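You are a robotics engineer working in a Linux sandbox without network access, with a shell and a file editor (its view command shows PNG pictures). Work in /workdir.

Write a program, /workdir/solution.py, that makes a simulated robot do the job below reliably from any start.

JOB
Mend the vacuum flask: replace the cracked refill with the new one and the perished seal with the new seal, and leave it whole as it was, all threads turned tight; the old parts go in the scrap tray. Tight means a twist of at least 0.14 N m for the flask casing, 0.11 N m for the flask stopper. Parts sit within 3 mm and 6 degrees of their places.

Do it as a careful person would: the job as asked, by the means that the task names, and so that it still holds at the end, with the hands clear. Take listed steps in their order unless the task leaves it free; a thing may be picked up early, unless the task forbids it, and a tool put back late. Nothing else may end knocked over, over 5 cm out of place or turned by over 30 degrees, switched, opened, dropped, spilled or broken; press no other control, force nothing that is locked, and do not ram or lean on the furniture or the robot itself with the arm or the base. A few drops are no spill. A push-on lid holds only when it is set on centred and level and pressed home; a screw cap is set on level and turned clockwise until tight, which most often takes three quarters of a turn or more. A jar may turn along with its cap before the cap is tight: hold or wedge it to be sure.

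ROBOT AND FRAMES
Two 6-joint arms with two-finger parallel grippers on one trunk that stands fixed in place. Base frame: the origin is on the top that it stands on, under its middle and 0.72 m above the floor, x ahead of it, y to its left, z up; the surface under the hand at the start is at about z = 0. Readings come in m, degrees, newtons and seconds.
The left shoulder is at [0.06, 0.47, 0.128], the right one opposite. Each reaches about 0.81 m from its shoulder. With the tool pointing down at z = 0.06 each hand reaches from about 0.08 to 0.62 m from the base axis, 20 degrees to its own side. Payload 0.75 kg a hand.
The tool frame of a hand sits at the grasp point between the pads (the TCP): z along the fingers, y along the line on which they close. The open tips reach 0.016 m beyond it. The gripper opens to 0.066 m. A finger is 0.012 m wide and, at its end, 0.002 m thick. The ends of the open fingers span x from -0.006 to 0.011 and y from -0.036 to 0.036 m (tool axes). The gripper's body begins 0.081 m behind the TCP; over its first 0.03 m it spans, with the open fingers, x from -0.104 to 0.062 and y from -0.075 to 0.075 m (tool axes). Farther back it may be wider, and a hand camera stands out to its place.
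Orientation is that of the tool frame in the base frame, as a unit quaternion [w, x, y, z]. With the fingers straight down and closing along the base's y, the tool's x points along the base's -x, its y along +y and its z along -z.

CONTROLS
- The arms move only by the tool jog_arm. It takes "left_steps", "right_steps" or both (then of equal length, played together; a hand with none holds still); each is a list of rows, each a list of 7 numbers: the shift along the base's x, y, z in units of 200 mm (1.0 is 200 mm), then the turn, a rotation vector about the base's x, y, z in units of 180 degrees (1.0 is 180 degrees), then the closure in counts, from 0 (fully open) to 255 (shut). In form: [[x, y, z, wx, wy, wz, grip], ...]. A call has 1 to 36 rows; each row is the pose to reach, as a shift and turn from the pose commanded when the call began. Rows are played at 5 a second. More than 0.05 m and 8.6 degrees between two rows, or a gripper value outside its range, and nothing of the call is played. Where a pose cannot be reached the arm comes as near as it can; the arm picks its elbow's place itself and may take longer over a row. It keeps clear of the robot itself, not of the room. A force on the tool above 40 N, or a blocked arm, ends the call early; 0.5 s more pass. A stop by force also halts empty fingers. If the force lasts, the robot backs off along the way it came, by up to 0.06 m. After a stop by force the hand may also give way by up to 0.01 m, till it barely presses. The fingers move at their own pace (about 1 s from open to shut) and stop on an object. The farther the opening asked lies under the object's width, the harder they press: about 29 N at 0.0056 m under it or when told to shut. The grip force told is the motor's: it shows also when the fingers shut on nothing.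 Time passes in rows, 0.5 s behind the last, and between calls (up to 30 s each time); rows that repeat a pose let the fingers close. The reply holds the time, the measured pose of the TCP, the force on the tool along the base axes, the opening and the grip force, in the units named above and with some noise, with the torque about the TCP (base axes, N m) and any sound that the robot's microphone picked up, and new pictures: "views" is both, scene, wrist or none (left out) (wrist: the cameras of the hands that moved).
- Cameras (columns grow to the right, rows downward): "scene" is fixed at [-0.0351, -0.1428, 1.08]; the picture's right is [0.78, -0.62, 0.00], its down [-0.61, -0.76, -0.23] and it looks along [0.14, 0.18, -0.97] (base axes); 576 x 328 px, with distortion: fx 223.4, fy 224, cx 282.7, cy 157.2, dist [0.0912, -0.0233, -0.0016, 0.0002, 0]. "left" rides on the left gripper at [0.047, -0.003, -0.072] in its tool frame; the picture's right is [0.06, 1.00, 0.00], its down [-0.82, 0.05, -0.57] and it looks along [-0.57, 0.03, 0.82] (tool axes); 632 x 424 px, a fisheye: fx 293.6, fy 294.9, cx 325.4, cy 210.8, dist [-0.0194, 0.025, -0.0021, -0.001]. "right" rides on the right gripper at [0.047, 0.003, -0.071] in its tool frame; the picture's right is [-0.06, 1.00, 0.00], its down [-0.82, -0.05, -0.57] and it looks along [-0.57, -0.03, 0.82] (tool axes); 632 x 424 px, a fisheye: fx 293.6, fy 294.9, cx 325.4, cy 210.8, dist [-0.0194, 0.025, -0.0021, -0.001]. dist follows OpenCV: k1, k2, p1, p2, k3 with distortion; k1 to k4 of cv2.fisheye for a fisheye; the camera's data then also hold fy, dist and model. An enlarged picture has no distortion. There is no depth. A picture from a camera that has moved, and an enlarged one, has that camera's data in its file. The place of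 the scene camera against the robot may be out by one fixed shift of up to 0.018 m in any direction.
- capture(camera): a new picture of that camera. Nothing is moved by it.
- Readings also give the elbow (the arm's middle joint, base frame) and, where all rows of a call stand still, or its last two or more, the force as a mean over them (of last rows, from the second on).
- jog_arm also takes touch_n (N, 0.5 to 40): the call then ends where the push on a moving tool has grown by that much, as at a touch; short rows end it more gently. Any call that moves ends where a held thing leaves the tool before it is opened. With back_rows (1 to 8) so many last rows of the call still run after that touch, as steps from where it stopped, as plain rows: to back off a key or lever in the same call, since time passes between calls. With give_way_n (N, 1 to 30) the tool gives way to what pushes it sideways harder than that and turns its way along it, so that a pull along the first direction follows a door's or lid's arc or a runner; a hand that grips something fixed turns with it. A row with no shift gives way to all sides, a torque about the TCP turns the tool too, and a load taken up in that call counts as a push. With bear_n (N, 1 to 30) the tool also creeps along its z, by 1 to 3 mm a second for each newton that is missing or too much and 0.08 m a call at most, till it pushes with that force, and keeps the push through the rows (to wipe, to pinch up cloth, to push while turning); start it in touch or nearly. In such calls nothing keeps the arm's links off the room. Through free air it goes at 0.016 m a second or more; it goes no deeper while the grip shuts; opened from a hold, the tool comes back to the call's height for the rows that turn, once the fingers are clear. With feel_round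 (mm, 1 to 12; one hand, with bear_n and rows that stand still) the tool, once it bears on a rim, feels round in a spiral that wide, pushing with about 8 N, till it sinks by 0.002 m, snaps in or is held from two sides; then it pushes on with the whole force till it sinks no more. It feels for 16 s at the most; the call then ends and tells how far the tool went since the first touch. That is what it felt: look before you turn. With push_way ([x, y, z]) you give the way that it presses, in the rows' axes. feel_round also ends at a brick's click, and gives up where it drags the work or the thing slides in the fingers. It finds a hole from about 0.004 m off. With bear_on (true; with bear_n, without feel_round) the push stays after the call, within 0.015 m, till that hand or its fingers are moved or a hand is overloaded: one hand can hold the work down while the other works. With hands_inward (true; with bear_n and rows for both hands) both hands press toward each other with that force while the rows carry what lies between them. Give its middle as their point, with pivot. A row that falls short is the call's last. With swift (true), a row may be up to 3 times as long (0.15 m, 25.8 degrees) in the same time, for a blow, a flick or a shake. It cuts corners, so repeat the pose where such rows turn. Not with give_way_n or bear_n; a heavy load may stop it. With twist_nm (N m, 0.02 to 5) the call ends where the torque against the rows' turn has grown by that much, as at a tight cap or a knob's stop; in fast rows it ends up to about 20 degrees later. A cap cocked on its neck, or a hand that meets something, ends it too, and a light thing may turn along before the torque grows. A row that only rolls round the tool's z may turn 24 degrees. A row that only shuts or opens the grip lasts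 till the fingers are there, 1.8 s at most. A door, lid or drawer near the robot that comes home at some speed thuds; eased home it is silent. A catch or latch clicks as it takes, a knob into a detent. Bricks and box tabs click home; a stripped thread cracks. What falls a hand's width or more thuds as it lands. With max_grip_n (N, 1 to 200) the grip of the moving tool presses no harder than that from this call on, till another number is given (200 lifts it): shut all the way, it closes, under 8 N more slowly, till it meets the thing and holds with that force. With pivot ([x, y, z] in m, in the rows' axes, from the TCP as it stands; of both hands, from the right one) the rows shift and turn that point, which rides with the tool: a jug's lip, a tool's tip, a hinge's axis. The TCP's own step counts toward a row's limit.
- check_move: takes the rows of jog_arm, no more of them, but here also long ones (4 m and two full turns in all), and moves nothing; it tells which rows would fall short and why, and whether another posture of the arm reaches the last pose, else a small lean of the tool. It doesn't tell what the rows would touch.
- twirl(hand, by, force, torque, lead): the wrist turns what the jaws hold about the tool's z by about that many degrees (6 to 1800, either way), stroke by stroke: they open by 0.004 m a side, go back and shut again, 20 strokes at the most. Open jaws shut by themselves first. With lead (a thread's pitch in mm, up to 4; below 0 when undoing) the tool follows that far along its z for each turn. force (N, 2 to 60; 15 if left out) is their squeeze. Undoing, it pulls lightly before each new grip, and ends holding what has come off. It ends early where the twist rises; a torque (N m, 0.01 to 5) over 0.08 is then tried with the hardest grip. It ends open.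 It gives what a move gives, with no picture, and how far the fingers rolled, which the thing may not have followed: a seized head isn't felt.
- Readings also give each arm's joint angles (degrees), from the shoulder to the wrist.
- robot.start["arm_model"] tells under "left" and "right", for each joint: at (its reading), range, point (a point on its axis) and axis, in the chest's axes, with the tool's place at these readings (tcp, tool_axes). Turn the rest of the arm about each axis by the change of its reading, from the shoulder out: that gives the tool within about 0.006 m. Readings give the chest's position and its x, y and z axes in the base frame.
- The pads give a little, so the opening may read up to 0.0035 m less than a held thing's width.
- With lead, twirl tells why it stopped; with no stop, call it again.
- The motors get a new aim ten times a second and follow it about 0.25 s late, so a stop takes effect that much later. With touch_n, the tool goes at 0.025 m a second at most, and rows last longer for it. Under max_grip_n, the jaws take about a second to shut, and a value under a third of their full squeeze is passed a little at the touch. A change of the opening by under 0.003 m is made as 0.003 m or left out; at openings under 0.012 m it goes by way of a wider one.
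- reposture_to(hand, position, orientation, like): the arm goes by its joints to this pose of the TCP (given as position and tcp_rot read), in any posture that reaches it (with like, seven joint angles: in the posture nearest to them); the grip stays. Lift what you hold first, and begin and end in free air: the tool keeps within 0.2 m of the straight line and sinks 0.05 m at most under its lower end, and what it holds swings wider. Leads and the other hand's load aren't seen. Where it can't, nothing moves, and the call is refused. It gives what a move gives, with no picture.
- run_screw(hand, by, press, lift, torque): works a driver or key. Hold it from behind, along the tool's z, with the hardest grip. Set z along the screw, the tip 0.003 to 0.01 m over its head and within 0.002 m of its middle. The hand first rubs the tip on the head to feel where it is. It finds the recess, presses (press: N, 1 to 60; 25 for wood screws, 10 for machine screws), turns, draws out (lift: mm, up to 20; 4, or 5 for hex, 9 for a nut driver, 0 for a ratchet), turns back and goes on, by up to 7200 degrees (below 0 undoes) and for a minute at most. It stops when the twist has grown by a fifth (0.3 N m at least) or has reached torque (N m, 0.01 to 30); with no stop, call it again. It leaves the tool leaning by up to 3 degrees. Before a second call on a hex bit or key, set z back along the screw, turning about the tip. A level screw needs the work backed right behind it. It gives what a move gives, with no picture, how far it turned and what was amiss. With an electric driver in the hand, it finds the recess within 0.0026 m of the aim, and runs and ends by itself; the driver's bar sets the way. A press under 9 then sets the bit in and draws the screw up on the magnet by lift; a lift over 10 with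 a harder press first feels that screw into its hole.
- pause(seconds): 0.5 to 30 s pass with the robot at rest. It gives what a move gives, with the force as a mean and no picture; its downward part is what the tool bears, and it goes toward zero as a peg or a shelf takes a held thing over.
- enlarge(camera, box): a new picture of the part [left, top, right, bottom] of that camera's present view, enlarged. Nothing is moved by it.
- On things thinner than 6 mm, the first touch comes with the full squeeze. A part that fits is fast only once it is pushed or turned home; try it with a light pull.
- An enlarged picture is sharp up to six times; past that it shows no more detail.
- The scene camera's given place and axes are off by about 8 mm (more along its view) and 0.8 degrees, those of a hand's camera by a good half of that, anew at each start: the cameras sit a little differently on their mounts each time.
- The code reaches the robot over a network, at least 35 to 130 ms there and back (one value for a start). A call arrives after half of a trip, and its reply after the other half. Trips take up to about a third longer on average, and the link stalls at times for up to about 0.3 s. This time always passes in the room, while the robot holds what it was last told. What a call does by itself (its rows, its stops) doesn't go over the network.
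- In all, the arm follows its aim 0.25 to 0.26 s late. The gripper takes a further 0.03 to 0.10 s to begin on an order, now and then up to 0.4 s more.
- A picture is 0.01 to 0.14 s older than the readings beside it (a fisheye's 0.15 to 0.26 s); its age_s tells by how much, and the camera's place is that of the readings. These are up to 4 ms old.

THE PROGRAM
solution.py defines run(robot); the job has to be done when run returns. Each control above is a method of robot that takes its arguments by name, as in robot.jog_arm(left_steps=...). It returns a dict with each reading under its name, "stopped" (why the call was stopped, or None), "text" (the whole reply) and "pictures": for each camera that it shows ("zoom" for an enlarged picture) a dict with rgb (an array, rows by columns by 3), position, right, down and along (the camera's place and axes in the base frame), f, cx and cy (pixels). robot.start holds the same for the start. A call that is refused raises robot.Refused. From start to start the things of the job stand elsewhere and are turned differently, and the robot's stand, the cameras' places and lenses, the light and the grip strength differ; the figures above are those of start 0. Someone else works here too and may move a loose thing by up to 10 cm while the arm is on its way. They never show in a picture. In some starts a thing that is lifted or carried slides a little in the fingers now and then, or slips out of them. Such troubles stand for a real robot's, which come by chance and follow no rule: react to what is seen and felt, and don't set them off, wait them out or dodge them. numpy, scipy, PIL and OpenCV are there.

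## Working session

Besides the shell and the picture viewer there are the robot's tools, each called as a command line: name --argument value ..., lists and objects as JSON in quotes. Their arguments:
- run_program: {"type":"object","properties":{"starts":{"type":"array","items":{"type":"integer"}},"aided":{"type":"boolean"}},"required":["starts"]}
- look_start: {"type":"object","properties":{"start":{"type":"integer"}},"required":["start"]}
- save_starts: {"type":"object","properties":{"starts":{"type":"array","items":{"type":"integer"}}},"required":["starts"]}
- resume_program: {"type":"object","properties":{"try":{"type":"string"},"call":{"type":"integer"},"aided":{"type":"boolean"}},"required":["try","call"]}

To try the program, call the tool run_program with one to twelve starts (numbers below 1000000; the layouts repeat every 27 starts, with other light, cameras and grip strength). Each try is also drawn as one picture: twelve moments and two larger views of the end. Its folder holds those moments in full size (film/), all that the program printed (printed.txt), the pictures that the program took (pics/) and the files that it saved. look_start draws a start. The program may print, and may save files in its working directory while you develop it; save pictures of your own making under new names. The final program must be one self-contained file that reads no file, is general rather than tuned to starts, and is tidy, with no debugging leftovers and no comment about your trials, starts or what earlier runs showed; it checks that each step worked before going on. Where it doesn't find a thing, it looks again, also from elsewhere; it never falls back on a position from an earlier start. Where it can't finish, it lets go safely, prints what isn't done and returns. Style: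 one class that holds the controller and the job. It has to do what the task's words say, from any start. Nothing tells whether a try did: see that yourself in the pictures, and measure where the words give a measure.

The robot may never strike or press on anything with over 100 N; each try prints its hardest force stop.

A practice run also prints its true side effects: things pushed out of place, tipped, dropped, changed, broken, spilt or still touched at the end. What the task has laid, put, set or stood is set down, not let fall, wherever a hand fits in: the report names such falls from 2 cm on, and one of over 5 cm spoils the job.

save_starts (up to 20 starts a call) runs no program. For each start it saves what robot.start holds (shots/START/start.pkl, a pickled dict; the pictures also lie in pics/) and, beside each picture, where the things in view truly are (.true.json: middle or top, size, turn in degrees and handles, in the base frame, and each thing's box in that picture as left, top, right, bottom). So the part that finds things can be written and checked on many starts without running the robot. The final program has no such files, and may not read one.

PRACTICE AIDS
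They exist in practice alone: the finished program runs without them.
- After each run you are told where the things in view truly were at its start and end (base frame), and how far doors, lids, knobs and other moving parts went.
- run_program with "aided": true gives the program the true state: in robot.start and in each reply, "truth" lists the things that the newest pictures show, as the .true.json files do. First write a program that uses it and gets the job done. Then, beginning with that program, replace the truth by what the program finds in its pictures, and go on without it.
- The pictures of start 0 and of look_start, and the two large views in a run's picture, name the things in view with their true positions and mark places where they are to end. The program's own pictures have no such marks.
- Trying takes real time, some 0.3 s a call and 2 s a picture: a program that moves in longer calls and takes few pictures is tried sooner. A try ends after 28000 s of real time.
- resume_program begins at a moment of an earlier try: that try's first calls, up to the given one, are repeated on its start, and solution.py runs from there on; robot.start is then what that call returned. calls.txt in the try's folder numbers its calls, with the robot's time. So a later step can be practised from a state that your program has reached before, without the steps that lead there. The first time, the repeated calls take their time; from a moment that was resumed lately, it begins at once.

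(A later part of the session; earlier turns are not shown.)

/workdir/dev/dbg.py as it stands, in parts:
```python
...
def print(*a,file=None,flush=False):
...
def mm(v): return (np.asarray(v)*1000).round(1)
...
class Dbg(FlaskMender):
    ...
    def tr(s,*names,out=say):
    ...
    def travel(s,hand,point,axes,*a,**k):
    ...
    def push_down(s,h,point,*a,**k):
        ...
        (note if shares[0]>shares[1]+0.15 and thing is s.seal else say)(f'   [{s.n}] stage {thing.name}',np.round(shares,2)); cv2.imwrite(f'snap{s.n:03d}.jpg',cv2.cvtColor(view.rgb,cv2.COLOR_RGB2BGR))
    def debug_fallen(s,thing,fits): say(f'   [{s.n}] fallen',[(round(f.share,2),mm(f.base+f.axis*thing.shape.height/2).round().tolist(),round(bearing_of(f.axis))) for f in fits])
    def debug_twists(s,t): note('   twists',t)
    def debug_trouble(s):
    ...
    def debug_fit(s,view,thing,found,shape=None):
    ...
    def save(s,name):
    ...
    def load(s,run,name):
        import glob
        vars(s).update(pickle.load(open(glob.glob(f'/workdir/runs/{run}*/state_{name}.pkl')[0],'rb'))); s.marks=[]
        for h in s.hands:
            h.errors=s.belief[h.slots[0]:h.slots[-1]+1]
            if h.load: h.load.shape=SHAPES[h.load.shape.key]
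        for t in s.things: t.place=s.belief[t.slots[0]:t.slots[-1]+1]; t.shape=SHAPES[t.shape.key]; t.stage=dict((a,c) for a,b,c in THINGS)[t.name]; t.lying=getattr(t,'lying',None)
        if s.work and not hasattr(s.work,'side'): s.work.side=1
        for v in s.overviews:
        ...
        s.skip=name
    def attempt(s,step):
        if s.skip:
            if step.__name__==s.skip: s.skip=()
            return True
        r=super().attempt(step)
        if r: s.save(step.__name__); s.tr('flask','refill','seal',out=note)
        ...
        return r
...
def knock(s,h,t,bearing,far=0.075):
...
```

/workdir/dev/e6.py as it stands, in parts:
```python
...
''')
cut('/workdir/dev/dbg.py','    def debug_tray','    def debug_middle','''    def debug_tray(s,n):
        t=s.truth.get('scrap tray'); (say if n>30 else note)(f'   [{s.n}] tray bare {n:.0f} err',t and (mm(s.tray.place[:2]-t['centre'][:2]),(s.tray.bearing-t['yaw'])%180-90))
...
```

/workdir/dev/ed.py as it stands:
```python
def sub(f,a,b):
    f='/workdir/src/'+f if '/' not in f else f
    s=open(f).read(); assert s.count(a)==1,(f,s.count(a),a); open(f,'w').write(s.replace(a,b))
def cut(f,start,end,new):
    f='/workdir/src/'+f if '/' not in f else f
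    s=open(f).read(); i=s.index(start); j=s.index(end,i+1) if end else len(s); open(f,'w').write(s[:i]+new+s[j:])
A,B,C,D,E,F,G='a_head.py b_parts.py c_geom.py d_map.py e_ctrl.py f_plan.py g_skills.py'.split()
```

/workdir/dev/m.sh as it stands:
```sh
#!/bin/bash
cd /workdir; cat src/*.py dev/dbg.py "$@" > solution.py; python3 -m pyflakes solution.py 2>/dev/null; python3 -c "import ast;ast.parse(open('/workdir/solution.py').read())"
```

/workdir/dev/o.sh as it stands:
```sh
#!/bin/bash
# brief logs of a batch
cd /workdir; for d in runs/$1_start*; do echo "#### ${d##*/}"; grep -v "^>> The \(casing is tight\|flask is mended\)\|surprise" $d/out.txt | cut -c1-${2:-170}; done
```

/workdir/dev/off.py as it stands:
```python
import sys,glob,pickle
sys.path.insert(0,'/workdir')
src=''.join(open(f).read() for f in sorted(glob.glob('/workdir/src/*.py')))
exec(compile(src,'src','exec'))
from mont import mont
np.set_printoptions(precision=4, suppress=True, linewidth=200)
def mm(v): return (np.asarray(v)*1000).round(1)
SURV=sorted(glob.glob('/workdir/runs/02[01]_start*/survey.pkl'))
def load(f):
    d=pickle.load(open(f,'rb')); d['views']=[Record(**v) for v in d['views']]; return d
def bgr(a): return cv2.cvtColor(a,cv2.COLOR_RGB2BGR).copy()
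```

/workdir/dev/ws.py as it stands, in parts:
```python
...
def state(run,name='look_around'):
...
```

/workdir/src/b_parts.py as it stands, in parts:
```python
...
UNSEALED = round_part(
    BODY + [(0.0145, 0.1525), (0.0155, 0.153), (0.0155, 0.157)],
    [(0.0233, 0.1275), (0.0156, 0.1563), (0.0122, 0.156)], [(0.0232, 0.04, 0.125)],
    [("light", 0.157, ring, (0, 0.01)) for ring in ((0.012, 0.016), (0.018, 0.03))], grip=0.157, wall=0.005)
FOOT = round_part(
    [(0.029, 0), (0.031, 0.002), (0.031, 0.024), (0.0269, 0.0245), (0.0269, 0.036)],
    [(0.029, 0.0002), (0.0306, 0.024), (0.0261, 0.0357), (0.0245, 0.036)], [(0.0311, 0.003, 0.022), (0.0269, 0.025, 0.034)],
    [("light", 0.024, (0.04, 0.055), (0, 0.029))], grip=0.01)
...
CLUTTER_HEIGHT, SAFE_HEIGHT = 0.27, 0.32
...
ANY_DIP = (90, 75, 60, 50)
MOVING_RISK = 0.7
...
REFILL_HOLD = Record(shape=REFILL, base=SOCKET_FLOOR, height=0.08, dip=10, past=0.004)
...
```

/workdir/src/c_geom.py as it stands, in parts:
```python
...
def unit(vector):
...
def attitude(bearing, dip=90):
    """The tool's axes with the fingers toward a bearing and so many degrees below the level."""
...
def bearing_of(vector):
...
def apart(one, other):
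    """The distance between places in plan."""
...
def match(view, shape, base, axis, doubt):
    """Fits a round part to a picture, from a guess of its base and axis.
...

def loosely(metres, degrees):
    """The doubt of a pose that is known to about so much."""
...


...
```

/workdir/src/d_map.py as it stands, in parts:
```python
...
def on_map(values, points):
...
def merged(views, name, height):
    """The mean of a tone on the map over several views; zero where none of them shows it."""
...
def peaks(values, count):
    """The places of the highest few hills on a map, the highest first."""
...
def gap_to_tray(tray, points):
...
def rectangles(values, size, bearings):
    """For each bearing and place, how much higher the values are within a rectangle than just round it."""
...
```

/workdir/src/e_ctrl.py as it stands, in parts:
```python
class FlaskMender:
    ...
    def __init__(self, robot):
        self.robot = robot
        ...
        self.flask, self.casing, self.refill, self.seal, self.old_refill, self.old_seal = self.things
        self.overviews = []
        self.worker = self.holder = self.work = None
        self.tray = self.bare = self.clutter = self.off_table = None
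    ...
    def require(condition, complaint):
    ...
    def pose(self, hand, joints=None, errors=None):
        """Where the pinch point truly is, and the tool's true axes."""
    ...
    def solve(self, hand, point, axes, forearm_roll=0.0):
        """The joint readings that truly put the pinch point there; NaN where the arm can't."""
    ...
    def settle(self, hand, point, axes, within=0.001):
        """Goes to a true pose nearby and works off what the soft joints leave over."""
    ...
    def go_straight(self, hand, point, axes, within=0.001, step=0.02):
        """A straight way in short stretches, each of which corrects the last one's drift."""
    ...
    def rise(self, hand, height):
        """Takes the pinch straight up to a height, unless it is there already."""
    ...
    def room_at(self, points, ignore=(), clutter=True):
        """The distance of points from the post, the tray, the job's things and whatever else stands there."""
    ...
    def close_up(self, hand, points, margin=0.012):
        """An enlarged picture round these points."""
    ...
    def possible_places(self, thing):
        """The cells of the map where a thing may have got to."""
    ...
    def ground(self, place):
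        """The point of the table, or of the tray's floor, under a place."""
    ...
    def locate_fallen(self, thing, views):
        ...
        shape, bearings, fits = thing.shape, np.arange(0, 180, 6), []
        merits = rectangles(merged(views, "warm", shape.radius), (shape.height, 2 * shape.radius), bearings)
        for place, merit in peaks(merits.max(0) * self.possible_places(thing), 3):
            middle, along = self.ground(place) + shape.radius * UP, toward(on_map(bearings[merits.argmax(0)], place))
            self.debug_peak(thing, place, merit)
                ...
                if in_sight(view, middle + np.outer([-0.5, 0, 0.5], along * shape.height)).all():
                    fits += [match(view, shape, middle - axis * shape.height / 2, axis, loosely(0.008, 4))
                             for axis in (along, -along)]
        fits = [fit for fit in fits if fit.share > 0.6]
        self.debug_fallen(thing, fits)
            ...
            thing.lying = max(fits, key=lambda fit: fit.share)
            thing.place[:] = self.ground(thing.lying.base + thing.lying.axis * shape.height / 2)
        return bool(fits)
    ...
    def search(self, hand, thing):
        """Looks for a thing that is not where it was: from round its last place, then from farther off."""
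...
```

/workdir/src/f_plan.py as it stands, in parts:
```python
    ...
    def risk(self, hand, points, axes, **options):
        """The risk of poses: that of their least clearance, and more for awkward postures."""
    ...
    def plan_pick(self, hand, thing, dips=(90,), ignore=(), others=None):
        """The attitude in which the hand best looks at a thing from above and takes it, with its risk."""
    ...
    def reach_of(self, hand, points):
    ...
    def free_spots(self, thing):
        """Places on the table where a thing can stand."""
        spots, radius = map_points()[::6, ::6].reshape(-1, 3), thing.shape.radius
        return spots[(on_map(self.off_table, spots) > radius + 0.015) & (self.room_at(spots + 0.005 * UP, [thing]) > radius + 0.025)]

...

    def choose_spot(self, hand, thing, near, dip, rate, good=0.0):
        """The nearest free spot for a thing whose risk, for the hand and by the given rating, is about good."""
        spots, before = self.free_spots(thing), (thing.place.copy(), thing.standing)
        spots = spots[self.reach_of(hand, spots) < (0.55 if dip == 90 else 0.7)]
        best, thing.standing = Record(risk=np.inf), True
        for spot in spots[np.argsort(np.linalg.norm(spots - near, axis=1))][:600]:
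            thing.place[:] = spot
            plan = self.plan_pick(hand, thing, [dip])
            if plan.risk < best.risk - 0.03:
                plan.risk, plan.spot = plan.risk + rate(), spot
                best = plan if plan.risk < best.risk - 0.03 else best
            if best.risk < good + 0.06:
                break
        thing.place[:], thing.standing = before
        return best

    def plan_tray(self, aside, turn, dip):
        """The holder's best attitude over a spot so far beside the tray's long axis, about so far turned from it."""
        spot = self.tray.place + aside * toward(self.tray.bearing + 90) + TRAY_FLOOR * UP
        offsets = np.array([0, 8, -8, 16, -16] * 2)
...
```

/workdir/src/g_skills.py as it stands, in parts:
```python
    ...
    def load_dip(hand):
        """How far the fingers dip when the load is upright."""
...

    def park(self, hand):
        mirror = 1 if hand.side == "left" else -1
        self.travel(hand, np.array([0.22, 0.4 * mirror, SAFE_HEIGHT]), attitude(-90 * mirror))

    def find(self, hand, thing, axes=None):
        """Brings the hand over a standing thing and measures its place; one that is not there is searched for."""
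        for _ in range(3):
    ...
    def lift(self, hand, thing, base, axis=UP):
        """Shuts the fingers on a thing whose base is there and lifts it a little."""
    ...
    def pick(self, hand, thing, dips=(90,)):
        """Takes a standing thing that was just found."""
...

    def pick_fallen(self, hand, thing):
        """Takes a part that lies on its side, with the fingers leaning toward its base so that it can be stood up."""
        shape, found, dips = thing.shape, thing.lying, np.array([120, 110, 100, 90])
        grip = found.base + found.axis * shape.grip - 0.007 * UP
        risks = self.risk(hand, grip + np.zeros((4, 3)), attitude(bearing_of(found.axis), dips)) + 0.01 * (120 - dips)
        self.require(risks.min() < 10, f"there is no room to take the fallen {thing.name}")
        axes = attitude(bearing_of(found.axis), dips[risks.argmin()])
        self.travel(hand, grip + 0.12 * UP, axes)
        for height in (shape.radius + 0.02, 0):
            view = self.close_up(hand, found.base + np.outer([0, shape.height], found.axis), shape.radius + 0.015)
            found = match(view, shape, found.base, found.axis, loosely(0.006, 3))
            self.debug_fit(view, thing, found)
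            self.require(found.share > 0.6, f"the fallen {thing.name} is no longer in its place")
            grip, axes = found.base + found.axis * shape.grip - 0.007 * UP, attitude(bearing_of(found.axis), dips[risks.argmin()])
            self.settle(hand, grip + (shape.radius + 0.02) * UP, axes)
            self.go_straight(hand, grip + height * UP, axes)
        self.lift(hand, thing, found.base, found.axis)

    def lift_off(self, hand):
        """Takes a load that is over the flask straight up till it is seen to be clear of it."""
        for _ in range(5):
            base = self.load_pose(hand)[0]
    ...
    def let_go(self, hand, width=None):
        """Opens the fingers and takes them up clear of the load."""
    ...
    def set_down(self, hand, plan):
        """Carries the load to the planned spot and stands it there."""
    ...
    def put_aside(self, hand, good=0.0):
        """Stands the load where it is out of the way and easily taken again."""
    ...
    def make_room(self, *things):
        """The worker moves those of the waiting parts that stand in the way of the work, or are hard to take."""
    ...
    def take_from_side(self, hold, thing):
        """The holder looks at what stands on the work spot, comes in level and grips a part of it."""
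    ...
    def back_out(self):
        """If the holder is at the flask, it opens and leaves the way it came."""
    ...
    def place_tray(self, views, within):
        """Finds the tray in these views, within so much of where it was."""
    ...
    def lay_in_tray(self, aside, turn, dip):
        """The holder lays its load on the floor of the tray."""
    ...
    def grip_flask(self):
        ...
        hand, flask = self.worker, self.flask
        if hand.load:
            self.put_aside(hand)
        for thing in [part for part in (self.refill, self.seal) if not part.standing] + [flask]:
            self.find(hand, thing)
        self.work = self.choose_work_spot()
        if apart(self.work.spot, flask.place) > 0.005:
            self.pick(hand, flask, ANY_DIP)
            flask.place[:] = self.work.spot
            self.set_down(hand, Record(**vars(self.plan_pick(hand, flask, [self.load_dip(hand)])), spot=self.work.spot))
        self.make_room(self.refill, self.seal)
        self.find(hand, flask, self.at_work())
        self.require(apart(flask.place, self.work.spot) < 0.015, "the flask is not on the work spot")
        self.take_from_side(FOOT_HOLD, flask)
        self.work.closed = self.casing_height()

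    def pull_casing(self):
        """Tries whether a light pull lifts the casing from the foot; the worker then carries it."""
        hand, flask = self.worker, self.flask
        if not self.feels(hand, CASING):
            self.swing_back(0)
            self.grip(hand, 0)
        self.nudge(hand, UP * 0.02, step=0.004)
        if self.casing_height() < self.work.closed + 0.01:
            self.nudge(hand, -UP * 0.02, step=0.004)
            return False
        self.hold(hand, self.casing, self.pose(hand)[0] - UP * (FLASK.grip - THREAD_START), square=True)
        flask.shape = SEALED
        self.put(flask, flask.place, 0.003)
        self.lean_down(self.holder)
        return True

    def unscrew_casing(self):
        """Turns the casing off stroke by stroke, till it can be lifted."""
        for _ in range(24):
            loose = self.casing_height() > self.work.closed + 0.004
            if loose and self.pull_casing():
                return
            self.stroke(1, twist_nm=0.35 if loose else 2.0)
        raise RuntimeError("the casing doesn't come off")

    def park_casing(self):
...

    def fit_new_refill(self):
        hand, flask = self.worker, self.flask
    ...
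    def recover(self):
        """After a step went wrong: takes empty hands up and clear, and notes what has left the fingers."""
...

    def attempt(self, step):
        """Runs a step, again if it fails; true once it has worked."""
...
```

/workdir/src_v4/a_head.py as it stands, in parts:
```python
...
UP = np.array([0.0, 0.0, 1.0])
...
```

View /workdir/v/m.png

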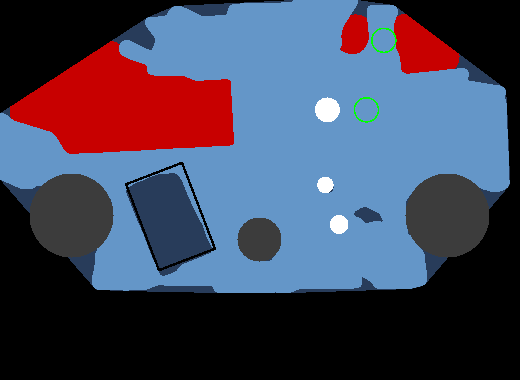

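```bash
cd /workdir/dev; python3 - <<'E'
from ed import *
cut(G,'    def pick_fallen(self','    def lift_off(self','''    def pick_fallen(self, hand, thing):
        """Takes a part that lies on its side, with the fingers leaning toward its base so that it can be stood up."""
        shape, found = thing.shape, thing.lying
        alongs, dips = np.array([(along, dip) for along in (shape.grip, 0.085) for dip in (120, 110, 100, 90)]).T
        grips = found.base + np.outer(alongs, found.axis) - 0.007 * UP
        risks = self.risk(hand, grips, attitude(bearing_of(found.axis), dips)) + 0.01 * (120 - dips) - 10 * alongs
        best = risks.argmin()
        self.require(risks[best] < 12, f"there is no room to take the fallen {thing.name}")
        self.travel(hand, grips[best] + 0.1 * UP, attitude(bearing_of(found.axis), dips[best]))
        for height in (shape.radius + 0.02, 0):
            view = self.close_up(hand, found.base + np.outer([0, shape.height], found.axis), shape.radius + 0.015)
            found = match(view, shape, found.base, found.axis, loosely(0.008, 3))
            self.debug_fit(view, thing, found)
            self.require(found.share > 0.55, f"the fallen {thing.name} is no longer in its place")
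            grip, axes = found.base + found.axis * alongs[best] - 0.007 * UP, attitude(bearing_of(found.axis), dips[best])
            self.settle(hand, grip + (shape.radius + 0.02) * UP, axes)
            self.go_straight(hand, grip + height * UP, axes)
        self.lift(hand, thing, found.base, found.axis)
        self.rise(hand, 0.1)

''')
sub(E,'''        merits = rectangles(merged(views, "warm", shape.radius), (shape.height, 2 * shape.radius), bearings)
''','''        tones = sum(merged(views, name, shape.radius) for name in ("warm", "not table")) / 2
        merits = rectangles(tones, (shape.height, 2 * shape.radius), bearings)
''')
sub(E,'''peaks(merits.max(0) * self.possible_places(thing), 3):
            middle,''','''peaks(merits.max(0) * self.possible_places(thing), 4):
            middle,''')
E
cd ..; cat > dev/t_knock2.py <<'E'
def main(s):
    s.load('051_start11','k1'); s.n=281; h=s.worker
    s.skip=(); s.attempt(lambda: s.make_room(s.casing) or s.find(h,s.casing)); s.tr('casing','cup')
    knock(s,h,s.refill,-60,0.04); s.save('k2')
    s.attempt(lambda: s.find(h,s.refill)); s.tr('refill')
E
dev/m.sh dev/t_knock2.py
```

```text
(no output)
```

resume_program --try "051_start11" --call 281 --aided true

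```text
start 11: the program ran to its end; ended at 557 s after 130 calls; force stops 0; side effects: vac foot is still touched; picture: runs/052_start11/film.png
truly, at the start (base frame, m): flask foot middle [0.046, -0.279, 0.018], turned -87.0 degrees; new refill middle [0.039, -0.199, 0.073], turned 20.0 degrees; new seal middle [0.138, -0.166, 0.006], turned -5.0 degrees; flask casing middle [0.046, -0.279, 0.103], turned -87.0 degrees; flask cup middle [0.046, -0.279, 0.179], turned -87.0 degrees; scrap tray top [0.05, 0.226, 0.004], turned -67.0 degrees; leaflet middle [0.312, 0.273, 0.133], turned -86.0 degrees; carton of flask cups middle [0.49, -0.45, 0.045], turned -85.0 degrees; mug middle [0.5, -0.22, 0.048], turned 110.0 degrees
truly, at the end (base frame, m): flask foot middle [0.326, -0.17, 0.018], turned -133.0 degrees; new refill middle [0.057, -0.185, 0.073], turned -159.0 degrees; new seal middle [0.138, -0.166, 0.006], turned -5.0 degrees; flask casing middle [0.313, -0.289, 0.079], turned 85.0 degrees; flask cup middle [0.313, -0.289, 0.155], turned 85.0 degrees; cracked refill middle [0.326, -0.17, 0.084], turned -133.0 degrees; perished seal middle [0.326, -0.17, 0.155], turned -133.0 degrees; scrap tray top [0.05, 0.226, 0.004], turned -67.0 degrees; mug middle [0.5, -0.22, 0.048], turned 110.0 degrees; carton of flask cups middle [0.49, -0.45, 0.045], turned -85.0 degrees; leaflet middle [0.312, 0.273, 0.133], turned -86.0 degrees; scrap tray middle [0.05, 0.226, 0.015], turned -67.0 degrees
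Looking for the casing.
Looking for the new refill.
```

```bash
cd /workdir; dev/o.sh 052 200
```

```text
#### 052_start11
   [284] fit r CASING 0.09 off [6.4 3.2 2.6] tilt [-0.9 -0.8]
   [284] fit r CASING 0.13 off [17.6  4.9  8.4] tilt [-4.  -1.3]
>> Looking for the casing.
   [293] fallen [(0.66, [410.0, -280.0, 13.0], 165), (0.89, [410.0, -288.0, 28.0], -14), (0.78, [408.0, -286.0, 20.0], 162), (0.9, [410.0, -288.0, 24.0], -15), (0.75, [408.0, -290.0, 22.0], 165), (0.9
   ~~ [312] flask cup moved [0.477, -0.306, 0.031] [0.475, -0.307, 0.044] tilt 90
   [320] load r sees CASING 0.50 off [ 0.6 -3.   1.5] tilt [-0.1  2.7] was [-0.3  0.3]
   [320] load r sees CASING 0.89 off [-6.3 -0.6  2.4] tilt [5.3 0.9] was [-0.3  0.3]
   T flask casing [0.313, -0.289, 0.079] yaw 85.0 tilt 0 [0.0, 0.158]
   T flask cup [0.313, -0.289, 0.155] yaw 85.0 tilt 0 [0.131, 0.179]
   ~~ [348] new refill moved [0.039, -0.199, 0.073] [0.084, -0.281, 0.031] tilt 84
[351] knocked
   T new refill [0.083, -0.279, 0.024] yaw 29.0 tilt 90 [-0.003, 0.05]
   T flask cup [0.313, -0.289, 0.155] yaw 85.0 tilt 0 [0.131, 0.179]
   T cracked refill [0.326, -0.169, 0.084] yaw -133.0 tilt 0 [0.012, 0.157]
   [354] fit r REFILL 0.09 off [-3.6 -3.6 -0.6] tilt [0.8 0.6]
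   [354] fit r REFILL 0.37 off [ 24.6 -16.7  -2.8] tilt [-4.   2.6]
>> Looking for the new refill.
   [363] fallen [(0.78, [90.0, -273.0, 28.0], -61), (0.6, [98.0, -268.0, 13.0], 119), (0.74, [84.0, -275.0, 26.0], -61), (0.71, [80.0, -260.0, -3.0], 120), (0.84, [86.0, -280.0, 8.0], -63), (0.64, [48
   [366] fit r REFILL 0.57 off [  32.7  -64.1 -124.9] tilt [ 27.  -50.2]
   [391] load r sees REFILL 0.62 off [ 5.1  2.2 -0.6] tilt [-2.7  0.3] was [-0.2  0.1]
   [391] load r sees REFILL 0.91 off [ 7.8 -9.5  0.9] tilt [-3.4  3.1] was [-0.2  0.1]
   T new refill [0.057, -0.185, 0.073] yaw -159.0 tilt 0 [0.0, 0.145]
   T cracked refill [0.326, -0.17, 0.084] yaw -133.0 tilt 0 [0.012, 0.157]
| <lambda> 344, k2 351, <lambda> 411 | calls 411 t 556.6
```

```bash
cd /workdir; cp -r src src_v5; cd dev; python3 - <<'E'
from ed import *
sub(C,'''def loosely(metres, degrees):''','''def match_fallen(view, shape, middle, axis):
    """Fits a round part that lies on its side, with its middle at a known height."""
    found = match(view, shape, middle - axis * shape.height / 2, axis, loosely(0.008, 4))
    ray = found.base + found.axis * shape.height / 2 - view.eye
    depth = (middle[2] - view.eye[2]) / ray[2]
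    return Record(middle=view.eye + ray * depth, axis=unit(found.axis * [1, 1, 0]), share=found.share - abs(depth - 1))


def loosely(metres, degrees):''')
sub(E,'''                    fits += [match(view, shape, middle - axis * shape.height / 2, axis, loosely(0.008, 4))
                             for axis in (along, -along)]
''','''                    fits += [match_fallen(view, shape, middle, axis) for axis in (along, -along)]
''')
sub(E,'''        fits = [fit for fit in fits if fit.share > 0.6]''','''        fits = [fit for fit in fits if fit.share > 0.55]''')
sub(E,'''self.ground(thing.lying.base + thing.lying.axis * shape.height / 2)''','''self.ground(thing.lying.middle)''')
cut(G,'    def pick_fallen(self','    def lift_off(self','''    def pick_fallen(self, hand, thing):
        """Takes a part that lies on its side, with the fingers leaning toward its base so that it can be stood up."""
        shape, found = thing.shape, thing.lying
        alongs, dips = np.array([(grip - shape.height / 2, dip) for grip in (shape.grip, 0.085) for dip in (120, 110, 100, 90)]).T
        grips = found.middle + np.outer(alongs, found.axis) - 0.007 * UP
        risks = self.risk(hand, grips, attitude(bearing_of(found.axis), dips)) + 0.01 * (120 - dips) - 10 * alongs
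        best = risks.argmin()
        self.require(risks[best] < 12, f"there is no room to take the fallen {thing.name}")
        self.travel(hand, grips[best] + 0.1 * UP, attitude(bearing_of(found.axis), dips[best]))
        for height in (shape.radius + 0.02, 0):
            view = self.close_up(hand, found.middle + np.outer([-0.5, 0.5], found.axis * shape.height), shape.radius + 0.015)
            found = match_fallen(view, shape, found.middle, found.axis)
            self.debug_fallen(thing, [found])
            self.require(found.share > 0.4, f"the fallen {thing.name} is no longer in its place")
            grip, axes = found.middle + found.axis * alongs[best] - 0.007 * UP, attitude(bearing_of(found.axis), dips[best])
            self.settle(hand, grip + (shape.radius + 0.02) * UP, axes)
            self.go_straight(hand, grip + height * UP, axes)
        self.lift(hand, thing, found.middle - found.axis * shape.height / 2, found.axis)
        self.rise(hand, 0.1)

''')
sub('/workdir/dev/dbg.py','mm(f.base+f.axis*thing.shape.height/2)','mm(f.middle)')
cut(G,'''        if hand.load:
            self.lift_off(hand)
        self.travel(hand, flask.place + UP * 0.215''','    def fit_new_refill(self','''        if hand.load:
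            self.pass_on(self.old_seal, ANY_DIP[:3])
        self.place_tray([view for view in self.overviews if view.hand is self.holder], 0.03)
        self.work.side = min((1, -1), key=lambda side: self.plan_tray(0.02 * side, 0, 100).risk
                             + self.plan_tray(-0.037 * side, 90, 90).risk)

    def pass_on(self, thing, dips):
        """The worker stands its load where the holder can take it at one of these dips, and leaves."""
        hand = self.worker
        self.lift_off(hand)
        self.set_down(hand, self.choose_spot(hand, thing, self.flask.place, self.load_dip(hand),
                                             lambda: self.plan_pick(self.holder, thing, dips, others=[]).risk))
        self.park(hand)

    def take_for_scrap(self, thing, dips):
        """Gets an old part into the holder's hand, wherever it is; false if it is found in the tray already."""
        holder, worker = self.holder, self.worker
        if not holder.load and not worker.load:
            nearest = min(self.hands, key=lambda hand: self.reach_of(hand, thing.place))
            if not thing.standing:
                self.search(nearest, thing)
            if thing.lying:
                self.pick_fallen(nearest, thing)
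            elif self.plan_pick(holder, thing, dips, others=[]).risk > 2:
                self.find(worker, thing)
                self.pick(worker, thing, ANY_DIP)
        if worker.load:
            self.pass_on(thing, dips)
        if not holder.load:
            self.park(worker)
            self.find(holder, thing)
            self.pick(holder, thing, dips)

    def scrap_old_refill(self):
        hand, flask = self.holder, self.flask
        if flask.shape is UNSEALED:
            self.take_from_side(REFILL_HOLD, self.old_refill)
            flask.shape = FOOT
        self.take_for_scrap(self.old_refill, (10, 30))
        self.lift_off(hand)
        self.lay_in_tray(0.02 * self.work.side, 0, 90 + self.load_dip(hand))

    def scrap_old_seal(self):
        self.take_for_scrap(self.old_seal, ANY_DIP)
        self.lay_in_tray(-0.037 * self.work.side, 90, self.load_dip(self.holder))

''')
sub(G,'''wherever it is; false if it is found in the tray already."""''','''wherever it is."""''')
cut(G,'    def attempt(self, step):',None,'''    def give_up(self):
        """Sets down what the hands carry and takes them clear."""
        if self.work:
            self.back_out()
        for hand in self.hands:
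            if hand.load and not self.attempt(lambda: self.put_aside(hand), 1):
                point, axes = self.pose(hand)
                self.push_down(hand, point * [1, 1, 0], axes, step=0.006)
                self.let_go(hand)
        for hand in self.hands:
            self.park(hand)

    def attempt(self, step, tries=4):
        """Runs a step, and again after recovering if it fails; true once it has worked."""
        for _ in range(tries):
            try:
                if self.in_trouble:
                    self.recover()
                self.in_trouble = False
                step()
                return True
            except Exception as trouble:
                print(f"{step.__name__}: {trouble}")
                self.debug_trouble()
                self.in_trouble = True
        return False

    def mend(self):
        scrapping = [self.scrap_old_refill, self.scrap_old_seal]
        steps = [self.look_around, self.grip_flask, self.unscrew_casing, self.park_casing, self.pull_old_seal, *scrapping,
                 self.fit_new_refill, self.fit_new_seal, self.put_casing_on, self.tighten_casing, self.finish]
        for step in list(steps):
            if self.attempt(step):
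                steps.remove(step)
                continue
            self.attempt(self.give_up, 2)
            # The flask can still be mended with an old part astray.
            if step not in scrapping or self.flask.shape is not FOOT:
                break
        print("Not done: " + ", ".join(step.__name__ for step in steps) if steps else "The flask is mended.")
''')
sub(E,'''        self.overviews = []
''','''        self.overviews, self.in_trouble = [], False
''')
sub('/workdir/dev/dbg.py','''    def attempt(s,step):
''','''    def attempt(s,step,*a):
''')
sub('/workdir/dev/dbg.py','r=super().attempt(step)','r=super().attempt(step,*a)')
sub('/workdir/dev/dbg.py',"s.marks=[]\n","s.marks=[]; s.in_trouble=False\n")
E
cat > q.py <<'E'
from ws import *
for f in sorted(glob.glob('/workdir/runs/04[346]_start*/state_pull_old_seal.pkl')):
    run=f.split('/')[-2]
    try: s=state(run,'pull_old_seal')
    except Exception as e: print(run,e); continue
    s.q[s.holder.side]=s.solve(s.holder,s.flask.place+UP*0.08,attitude(s.work.bearing,10)); t=s.old_seal
    hr=lambda: s.plan_pick(s.holder,t,ANY_DIP[:3],others=[]).risk
    p=s.choose_spot(s.worker,t,s.flask.place,90,hr); t.place[:]=p.spot
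    print(run,mm(s.flask.place)[:2],mm(p.spot-s.flask.place)[:2],round(p.risk,2),round(hr(),2),s.plan_pick(s.holder,t,ANY_DIP,others=[]).dip)
E
time python3 q.py
```

```text
043_start10 [280.9 -94.6] [-270.9  -45.4] 0.21 0.21 75
043_start3 [ 190.3 -155.6] [-150.3   15.6] 0.23 0.19 75
043_start5 [296.  -96.9] [-241.   -88.1] 0.3 0.3 60
043_start7 [264.3  84.8] [-209.3  120.2] 0.67 0.67 60
043_start8 [192.1 144.5] [-152.1   15.5] 0.16 0.16 75
044_start12 [188.6 -78.8] [-118.6   -1.2] 5.28 1.13 90
044_start15 [191.8 -63.4] [118.2 -16.6] 0.18 0.16 75
044_start17 [ 191.6 -126.2] [148.4 -13.8] 0.48 0.48 60
044_start2 [175.8  37.8] [-360.8  -42.8] 0.03 0.03 90
044_start3 [ 189.9 -138.7] [135.1  58.7] 0.16 0.15 75
046_start11 [ 324.1 -168.3] [-239.1   73.3] 0.3 0.01 90
046_start13 [ 142.6 -270.3] [-147.6  130.3] 1.77 0.81 75
046_start14 [176.5 198.7] [-136.5  -53.7] 0.64 0.41 75
046_start2 [172.8  40.2] [-357.8  -45.2] 0.03 0.03 90
real	0m49.034s
user	0m48.225s
sys	0m0.420s
```

```bash
cd /workdir/dev; python3 - <<'E'
from ed import *
cut(G,'    def pass_on(self','    def fit_new_refill(self','''    def pass_on(self, thing, dips, at_most=np.inf):
        """The worker stands its load where the holder can take it at one of these dips, or at so much risk elsewhere."""
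        hand = self.worker
        self.lift_off(hand)
        self.set_down(hand, self.choose_spot(hand, thing, self.flask.place, self.load_dip(hand),
                                             lambda: min(self.plan_pick(self.holder, thing, dips, others=[]).risk, at_most)))

    def take_for_scrap(self, thing, dips):
        """Gets an old part into the holder's hand from wherever it is; false if it turns up in the tray."""
        holder, worker = self.holder, self.worker
        if not holder.load and not worker.load:
            nearest = min(self.hands, key=lambda hand: self.reach_of(hand, thing.place))
            if not thing.standing:
                self.search(nearest, thing)
            if gap_to_tray(self.tray, thing.place) < -0.015:
                return False
            if thing.lying:
                self.pick_fallen(nearest, thing)
            elif self.plan_pick(holder, thing, dips, others=[]).risk > 2 * MOVING_RISK:
                self.find(worker, thing)
                self.pick(worker, thing, ANY_DIP)
        if worker.load:
            self.pass_on(thing, dips)
        self.park(worker)
        if not holder.load:
            self.find(holder, thing)
            self.pick(holder, thing, dips)
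        return True

    def scrap_old_refill(self):
        hand, flask = self.holder, self.flask
        if flask.shape is UNSEALED:
            self.take_from_side(REFILL_HOLD, self.old_refill)
            flask.shape = FOOT
        if self.take_for_scrap(self.old_refill, (10, 30)):
            self.lift_off(hand)
            self.lay_in_tray(0.02 * self.work.side, 0, 90 + self.load_dip(hand))

    def scrap_old_seal(self):
        if self.take_for_scrap(self.old_seal, ANY_DIP):
            self.lay_in_tray(-0.037 * self.work.side, 90, self.load_dip(self.holder))

''')
sub(G,'self.pass_on(self.old_seal, ANY_DIP[:3])','self.pass_on(self.old_seal, ANY_DIP, 2 * MOVING_RISK)')
cut(F,'    def choose_spot(self','    def plan_tray(self','''    def choose_spot(self, hand, thing, near, dip, rate, good=0.0):
        """A free spot for a thing that is near and has little risk, for the hand and by a rating that is good at best."""
        spots, before = self.free_spots(thing), (thing.place.copy(), thing.standing)
        spots = spots[self.reach_of(hand, spots) < (0.55 if dip == 90 else 0.7)]
        best, thing.standing = Record(risk=np.inf), True
        for spot in spots[np.argsort(apart(spots, near))][:700]:
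            if best.risk < good + apart(spot, near):
                break
            thing.place[:] = spot
            plan = self.plan_pick(hand, thing, [dip])
            plan.risk, plan.spot = plan.risk + apart(spot, near), spot
            if plan.risk + good < best.risk:
                plan.risk += rate()
                best = min(best, plan, key=lambda choice: choice.risk)
        thing.place[:], thing.standing = before
        self.require(best.risk < good + 30, f"there is no room to set the {thing.name} down")
        return best

''')
sub(G,'''    def park(self, hand):
        mirror = 1 if hand.side == "left" else -1
        self.travel(hand, np.array([0.22, 0.4 * mirror, SAFE_HEIGHT]), attitude(-90 * mirror))
''','''    def park(self, hand):
        mirror = 1 if hand.side == "left" else -1
        point = np.array([0.22, 0.4 * mirror, SAFE_HEIGHT])
        if np.linalg.norm(self.pose(hand)[0] - point) > 0.02:
            self.travel(hand, point, attitude(-90 * mirror))
''')
E
sed -i 's/hr=lambda: s.plan_pick(s.holder,t,ANY_DIP\[:3\],others=\[\]).risk/hr=lambda: min(1.4,s.plan_pick(s.holder,t,ANY_DIP,others=[]).risk)/' q.py; time python3 q.py
```

```text
043_start10 [280.9 -94.6] [149.1  -0.4] 0.45 0.3 60
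043_start3 [ 190.3 -155.6] [-150.3   15.6] 0.38 0.19 75
043_start5 [296.  -96.9] [-241.   -88.1] 0.56 0.3 60
043_start7 [264.3  84.8] [-209.3  120.2] 0.91 0.67 60
043_start8 [192.1 144.5] [-152.1   15.5] 0.31 0.16 75
044_start12 [188.6 -78.8] [  16.4 -136.2] 1.54 1.4 50
044_start15 [191.8 -63.4] [118.2 -16.6] 0.3 0.16 75
044_start17 [ 191.6 -126.2] [148.4 -28.8] 0.59 0.44 50
044_start2 [175.8  37.8] [-360.8  -42.8] 0.39 0.03 90
044_start3 [ 189.9 -138.7] [135.1  58.7] 0.3 0.15 75
046_start11 [ 324.1 -168.3] [-239.1   73.3] 0.55 0.01 90
046_start13 [ 142.6 -270.3] [122.4  -4.7] 1.52 1.4 90
046_start14 [176.5 198.7] [-331.5 -203.7] 0.44 0.0 90
046_start2 [172.8  40.2] [-357.8  -45.2] 0.39 0.03 90
real	0m53.819s
user	0m53.170s
sys	0m0.244s
```

```bash
cd /workdir/dev; python3 - <<'E'
from ed import *
sub(F,'''            if best.risk < good + apart(spot, near):
                break
''','''            carrying = 2 * apart(spot, near)
            if best.risk < good + carrying:
                break
''')
sub(F,"plan.risk + apart(spot, near), spot","plan.risk + carrying, spot")
sub(F,"> radius + 0.015) &","> radius + 0.025) &")
E
time python3 q.py; cd ..; dev/m.sh dev/full.py; cat dev/full.py
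```

```text
043_start10 [280.9 -94.6] [134.1  -0.4] 0.59 0.32 60
043_start3 [ 190.3 -155.6] [-150.3   15.6] 0.53 0.19 75
043_start5 [296.  -96.9] [-241.   -88.1] 0.81 0.3 60
043_start7 [264.3  84.8] [-209.3  120.2] 1.15 0.67 60
043_start8 [192.1 144.5] [-152.1   15.5] 0.46 0.16 75
044_start12 [188.6 -78.8] [  16.4 -136.2] 1.68 1.4 50
044_start15 [191.8 -63.4] [118.2 -16.6] 0.42 0.16 75
044_start17 [ 191.6 -126.2] [148.4 -28.8] 0.74 0.44 50
044_start2 [175.8  37.8] [-30.8 107.2] 0.56 0.33 75
044_start3 [ 189.9 -138.7] [135.1  58.7] 0.45 0.15 75
046_start11 [ 324.1 -168.3] [-239.1   73.3] 0.8 0.01 90
046_start13 [ 142.6 -270.3] [122.4  -4.7] 1.65 1.4 90
046_start14 [176.5 198.7] [-346.5 -188.7] 0.79 0.0 90
046_start2 [172.8  40.2] [-327.8  -45.2] 0.74 0.01 90
def main(s):
    s.mend()
real	0m44.140s
user	0m43.737s
sys	0m0.220s
```

```bash
cd /workdir/dev; python3 - <<'E'
from ed import *
sub(F,'''        return spots[(on_map(self.off_table, spots) > radius + 0.025) & (self.room_at(spots + 0.005 * UP, [thing]) > radius + 0.025)]
''','''        room = np.minimum(on_map(self.off_table, spots), self.room_at(spots + 0.005 * UP, [thing]))
        return spots[(room > radius + 0.025) & (spots[:, 0] > -0.06)]
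''')
E
cd ..; dev/m.sh dev/full.py
```

```text
(no output)
```

run_program --starts '[13,14,1,6,9,16,18,19]' --aided true

```text
start 13: the program ran to its end; ended at 1032 s after 806 calls; force stops 0; side effects: none; picture: runs/053_start13/film.png
truly, at the start (base frame, m): flask foot middle [0.0, -0.149, 0.018], turned -116.0 degrees; new refill middle [-0.084, -0.269, 0.073], turned 163.0 degrees; new seal middle [0.026, -0.296, 0.006], turned 175.0 degrees; flask casing middle [0.0, -0.149, 0.103], turned -116.0 degrees; flask cup middle [0.0, -0.149, 0.179], turned -116.0 degrees; scrap tray top [0.02, 0.174, 0.004], turned -90.0 degrees; mug middle [0.45, -0.37, 0.048], turned 110.0 degrees; carton of flask cups middle [0.44, -0.6, 0.045], turned -85.0 degrees; leaflet middle [0.315, 0.093, 0.133], turned -98.0 degrees
truly, at the end (base frame, m): flask foot middle [0.151, -0.272, 0.018], turned -132.0 degrees; new seal middle [0.151, -0.271, 0.155], turned 61.0 degrees; flask casing middle [0.151, -0.272, 0.103], turned -100.0 degrees; flask cup middle [0.151, -0.272, 0.179], turned -100.0 degrees; cracked refill middle [0.061, -0.25, 0.073], turned -176.0 degrees; perished seal middle [0.023, 0.207, 0.01], turned -48.0 degrees; scrap tray top [0.02, 0.173, 0.004], turned -90.0 degrees; mug middle [0.45, -0.37, 0.048], turned 110.0 degrees; leaflet middle [0.315, 0.093, 0.133], turned -98.0 degrees; carton of flask cups middle [0.44, -0.6, 0.045], turned -85.0 degrees
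Looking for the scrap tray.
scrap_old_refill: the scrap tray was not in its place
scrap_old_refill: the left hand can't reach its aim
scrap_old_refill: the left hand can't reach its aim
scrap_old_refill: the left hand can't reach its aim
The casing is tight at 0.62 N m.
Not done: scrap_old_refill

start 14: the program ran to its end; ended at 906 s after 623 calls; force stops 0; side effects: vac seal old is still touched; picture: runs/053_start14/film.png
truly, at the start (base frame, m): flask foot middle [0.117, -0.073, 0.018], turned 136.0 degrees; new refill middle [0.083, 0.262, 0.073], turned -173.0 degrees; new seal middle [0.157, 0.093, 0.006], turned -124.0 degrees; flask casing middle [0.117, -0.073, 0.103], turned 136.0 degrees; flask cup middle [0.117, -0.073, 0.179], turned 136.0 degrees; scrap tray top [-0.001, -0.239, 0.004], turned 102.0 degrees
truly, at the end (base frame, m): flask foot middle [0.028, 0.162, 0.018], turned 139.0 degrees; new refill middle [0.083, 0.262, 0.073], turned -173.0 degrees; new seal middle [0.177, 0.234, 0.006], turned -113.0 degrees; flask casing middle [-0.046, 0.195, 0.079], turned 50.0 degrees; flask cup middle [-0.046, 0.195, 0.155], turned 50.0 degrees; cracked refill middle [0.004, -0.259, 0.027], turned -79.0 degrees; perished seal middle [0.08, 0.154, 0.007], turned 128.0 degrees; scrap tray top [-0.001, -0.239, 0.004], turned 102.0 degrees; scrap tray middle [-0.001, -0.239, 0.015], turned 102.0 degrees
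Looking for the scrap tray.
scrap_old_seal: the scrap tray was not in its place
Looking for the perished seal.
scrap_old_seal: the perished seal can't be found
Looking for the perished seal.
scrap_old_seal: the perished seal can't be found
Looking for the perished seal.
scrap_old_seal: the perished seal can't be found
fit_new_refill: the holder missed the flask

start 1: the program ran to its end; ended at 148 s after 97 calls; force stops 0; side effects: vac cup is still touched; picture: runs/053_start1/film.png
truly, at the start (base frame, m): flask foot middle [0.257, -0.37, 0.018], turned -112.0 degrees; new refill middle [0.07, -0.238, 0.073], turned -73.0 degrees; new seal middle [-0.005, -0.322, 0.006], turned 68.0 degrees; flask casing middle [0.257, -0.37, 0.103], turned -112.0 degrees; flask cup middle [0.257, -0.37, 0.179], turned -112.0 degrees; scrap tray top [0.102, 0.197, 0.004], turned -97.0 degrees; mug middle [0.55, -0.37, 0.048], turned 110.0 degrees; carton of flask cups middle [0.54, -0.6, 0.045], turned -85.0 degrees; leaflet middle [0.351, 0.18, 0.133], turned -86.0 degrees
truly, at the end (base frame, m): flask foot middle [0.187, -0.141, 0.018], turned -76.0 degrees; new refill middle [0.07, -0.238, 0.073], turned -73.0 degrees; new seal middle [-0.005, -0.322, 0.006], turned 68.0 degrees; flask casing middle [0.186, -0.14, 0.103], turned -76.0 degrees; flask cup middle [0.185, -0.139, 0.179], turned -76.0 degrees; scrap tray top [0.102, 0.197, 0.004], turned -97.0 degrees; leaflet middle [0.351, 0.18, 0.133], turned -86.0 degrees; scrap tray middle [0.102, 0.197, 0.015], turned -97.0 degrees
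grip_flask: the flask didn't meet the table
grip_flask: the flask didn't meet the table
grip_flask: the flask didn't meet the table
grip_flask: the flask didn't meet the table
<lambda>: the flask didn't meet the table

start 6: the program ran to its end; ended at 1029 s after 819 calls; force stops 0; side effects: none; picture: runs/053_start6/film.png
truly, at the start (base frame, m): flask foot middle [0.261, -0.201, 0.018], turned -80.0 degrees; new refill middle [0.036, -0.119, 0.073], turned 7.0 degrees; new seal middle [0.146, -0.128, 0.006], turned 79.0 degrees; flask casing middle [0.261, -0.201, 0.103], turned -80.0 degrees; flask cup middle [0.261, -0.201, 0.179], turned -80.0 degrees; scrap tray top [0.052, 0.253, 0.004], turned -110.0 degrees; mug middle [0.5, -0.32, 0.048], turned 110.0 degrees; leaflet middle [0.371, 0.253, 0.133], turned -105.0 degrees; carton of flask cups middle [0.49, -0.55, 0.045], turned -85.0 degrees
truly, at the end (base frame, m): flask foot middle [0.259, -0.2, 0.018], turned -81.0 degrees; new refill middle [0.26, -0.199, 0.085], turned 53.0 degrees; new seal middle [0.26, -0.199, 0.155], turned -99.0 degrees; flask casing middle [0.259, -0.2, 0.103], turned -69.0 degrees; flask cup middle [0.259, -0.2, 0.179], turned -69.0 degrees; cracked refill middle [0.052, 0.231, 0.028], turned -105.0 degrees; perished seal middle [0.073, 0.287, 0.01], turned 136.0 degrees; scrap tray top [0.052, 0.252, 0.004], turned -110.0 degrees; leaflet middle [0.371, 0.253, 0.133], turned -105.0 degrees; mug middle [0.5, -0.32, 0.048], turned 110.0 degrees; scrap tray middle [0.052, 0.252, 0.015], turned -110.0 degrees; carton of flask cups middle [0.49, -0.55, 0.045], turned -85.0 degrees
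Looking for the scrap tray.
scrap_old_refill: the scrap tray was not in its place
The casing is tight at 0.53 N m.
The flask is mended.

start 9: the program ran to its end; ended at 547 s after 440 calls; force stops 1, the hardest at 40 N; side effects: none; picture: runs/053_start9/film.png
truly, at the start (base frame, m): flask foot middle [0.138, -0.079, 0.018], turned -59.0 degrees; new refill middle [0.025, -0.116, 0.073], turned 119.0 degrees; new seal middle [0.237, -0.302, 0.006], turned -56.0 degrees; flask casing middle [0.138, -0.079, 0.103], turned -59.0 degrees; flask cup middle [0.138, -0.079, 0.179], turned -59.0 degrees; scrap tray top [0.11, 0.174, 0.004], turned -100.0 degrees; leaflet middle [0.362, 0.062, 0.133], turned -93.0 degrees; mug middle [0.55, -0.37, 0.048], turned 110.0 degrees
truly, at the end (base frame, m): flask foot middle [0.14, -0.188, 0.018], turned -65.0 degrees; new refill middle [0.025, -0.116, 0.073], turned 119.0 degrees; new seal middle [0.237, -0.302, 0.006], turned -56.0 degrees; flask casing middle [0.124, -0.308, 0.079], turned -70.0 degrees; flask cup middle [0.124, -0.308, 0.155], turned -70.0 degrees; cracked refill middle [0.115, 0.162, 0.028], turned -98.0 degrees; perished seal middle [0.139, -0.097, 0.006], turned 151.0 degrees; scrap tray top [0.11, 0.174, 0.004], turned -100.0 degrees; leaflet middle [0.362, 0.062, 0.133], turned -93.0 degrees; scrap tray middle [0.11, 0.174, 0.015], turned -100.0 degrees; mug middle [0.55, -0.37, 0.048], turned 110.0 degrees
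scrap_old_seal: stopped in row 1 (left hand): the force on the tool passed its limit at 40 N (the readings are from after the stop); the commanded pose is now the measured one
scrap_old_seal: the left hand can't reach its aim
scrap_old_seal: the left hand can't reach its aim
scrap_old_seal: the left hand can't reach its aim
give_up: the left hand can't reach its aim

start 16: the program ran to its end; ended at 937 s after 770 calls; force stops 0; side effects: none; picture: runs/053_start16/film.png
truly, at the start (base frame, m): flask foot middle [0.167, 0.01, 0.018], turned -32.0 degrees; new refill middle [0.149, -0.287, 0.073], turned 69.0 degrees; new seal middle [0.011, -0.101, 0.006], turned 132.0 degrees; flask casing middle [0.167, 0.01, 0.103], turned -32.0 degrees; flask cup middle [0.167, 0.01, 0.179], turned -32.0 degrees; scrap tray top [0.14, 0.177, 0.004], turned -99.0 degrees; leaflet middle [0.396, 0.365, 0.133], turned -86.0 degrees; scrap tray middle [0.14, 0.177, 0.015], turned -99.0 degrees; carton of flask cups middle [0.54, -0.5, 0.045], turned -85.0 degrees; mug middle [0.55, -0.27, 0.048], turned 110.0 degrees
truly, at the end (base frame, m): flask foot middle [0.205, -0.111, 0.018], turned -43.0 degrees; flask casing middle [0.205, -0.111, 0.103], turned -21.0 degrees; flask cup middle [0.205, -0.111, 0.179], turned -21.0 degrees; cracked refill middle [0.146, 0.162, 0.028], turned -98.0 degrees; perished seal middle [0.149, 0.218, 0.01], turned -95.0 degrees; scrap tray top [0.14, 0.178, 0.004], turned -99.0 degrees; leaflet middle [0.396, 0.365, 0.133], turned -86.0 degrees; scrap tray middle [0.14, 0.178, 0.015], turned -99.0 degrees; carton of flask cups middle [0.54, -0.5, 0.045], turned -85.0 degrees
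The casing is tight at 0.60 N m.
The flask is mended.

start 18: the program ran to its end; ended at 1077 s after 859 calls; force stops 1, the hardest at 40 N; side effects: none; picture: runs/053_start18/film.png
truly, at the start (base frame, m): flask foot middle [0.024, 0.216, 0.018], turned 137.0 degrees; new refill middle [0.132, 0.21, 0.073], turned 118.0 degrees; new seal middle [0.19, 0.381, 0.006], turned -68.0 degrees; flask casing middle [0.024, 0.216, 0.103], turned 137.0 degrees; flask cup middle [0.024, 0.216, 0.179], turned 137.0 degrees; scrap tray top [0.114, -0.222, 0.004], turned 101.0 degrees; scrap tray middle [0.114, -0.222, 0.015], turned 101.0 degrees
truly, at the end (base frame, m): flask foot middle [0.219, 0.132, 0.018], turned 174.0 degrees; new refill middle [0.219, 0.132, 0.085], turned 87.0 degrees; new seal middle [0.219, 0.132, 0.155], turned -127.0 degrees; flask casing middle [0.219, 0.132, 0.103], turned -145.0 degrees; flask cup middle [0.219, 0.132, 0.179], turned -145.0 degrees; cracked refill middle [0.108, -0.208, 0.028], turned 100.0 degrees; perished seal middle [0.117, -0.264, 0.01], turned 49.0 degrees; scrap tray top [0.115, -0.221, 0.004], turned 101.0 degrees; scrap tray middle [0.115, -0.221, 0.015], turned 101.0 degrees
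Looking for the scrap tray.
scrap_old_refill: the scrap tray was not in its place
fit_new_seal: stopped in row 3 (left hand): the force on the tool passed its limit at 40 N (the readings are from after the stop); the commanded pose is now the measured one
The casing is tight at 0.51 N m.
The flask is mended.

start 19: the program ran to its end; ended at 992 s after 814 calls; force stops 0; side effects: none; picture: runs/053_start19/film.png
truly, at the start (base frame, m): flask foot middle [0.118, -0.031, 0.018], turned -107.0 degrees; new refill middle [0.212, -0.064, 0.073], turned 64.0 degrees; new seal middle [0.059, -0.116, 0.006], turned -112.0 degrees; flask casing middle [0.118, -0.031, 0.103], turned -107.0 degrees; flask cup middle [0.118, -0.031, 0.179], turned -107.0 degrees; scrap tray top [0.076, 0.212, 0.004], turned -87.0 degrees; leaflet middle [0.435, 0.118, 0.133], turned -80.0 degrees; scrap tray middle [0.076, 0.212, 0.015], turned -87.0 degrees; carton of flask cups middle [0.54, -0.5, 0.045], turned -85.0 degrees; mug middle [0.55, -0.27, 0.048], turned 110.0 degrees
truly, at the end (base frame, m): flask foot middle [0.212, -0.198, 0.018], turned -136.0 degrees; new refill middle [0.212, -0.198, 0.085], turned 43.0 degrees; flask casing middle [0.212, -0.198, 0.103], turned -104.0 degrees; flask cup middle [0.212, -0.198, 0.179], turned -104.0 degrees; cracked refill middle [0.093, 0.196, 0.028], turned 96.0 degrees; perished seal middle [0.084, 0.255, 0.01], turned 29.0 degrees; scrap tray top [0.081, 0.213, 0.004], turned -87.0 degrees; scrap tray middle [0.081, 0.213, 0.015], turned -87.0 degrees; leaflet middle [0.435, 0.118, 0.133], turned -80.0 degrees
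The casing is tight at 0.61 N m.
The flask is mended.
```

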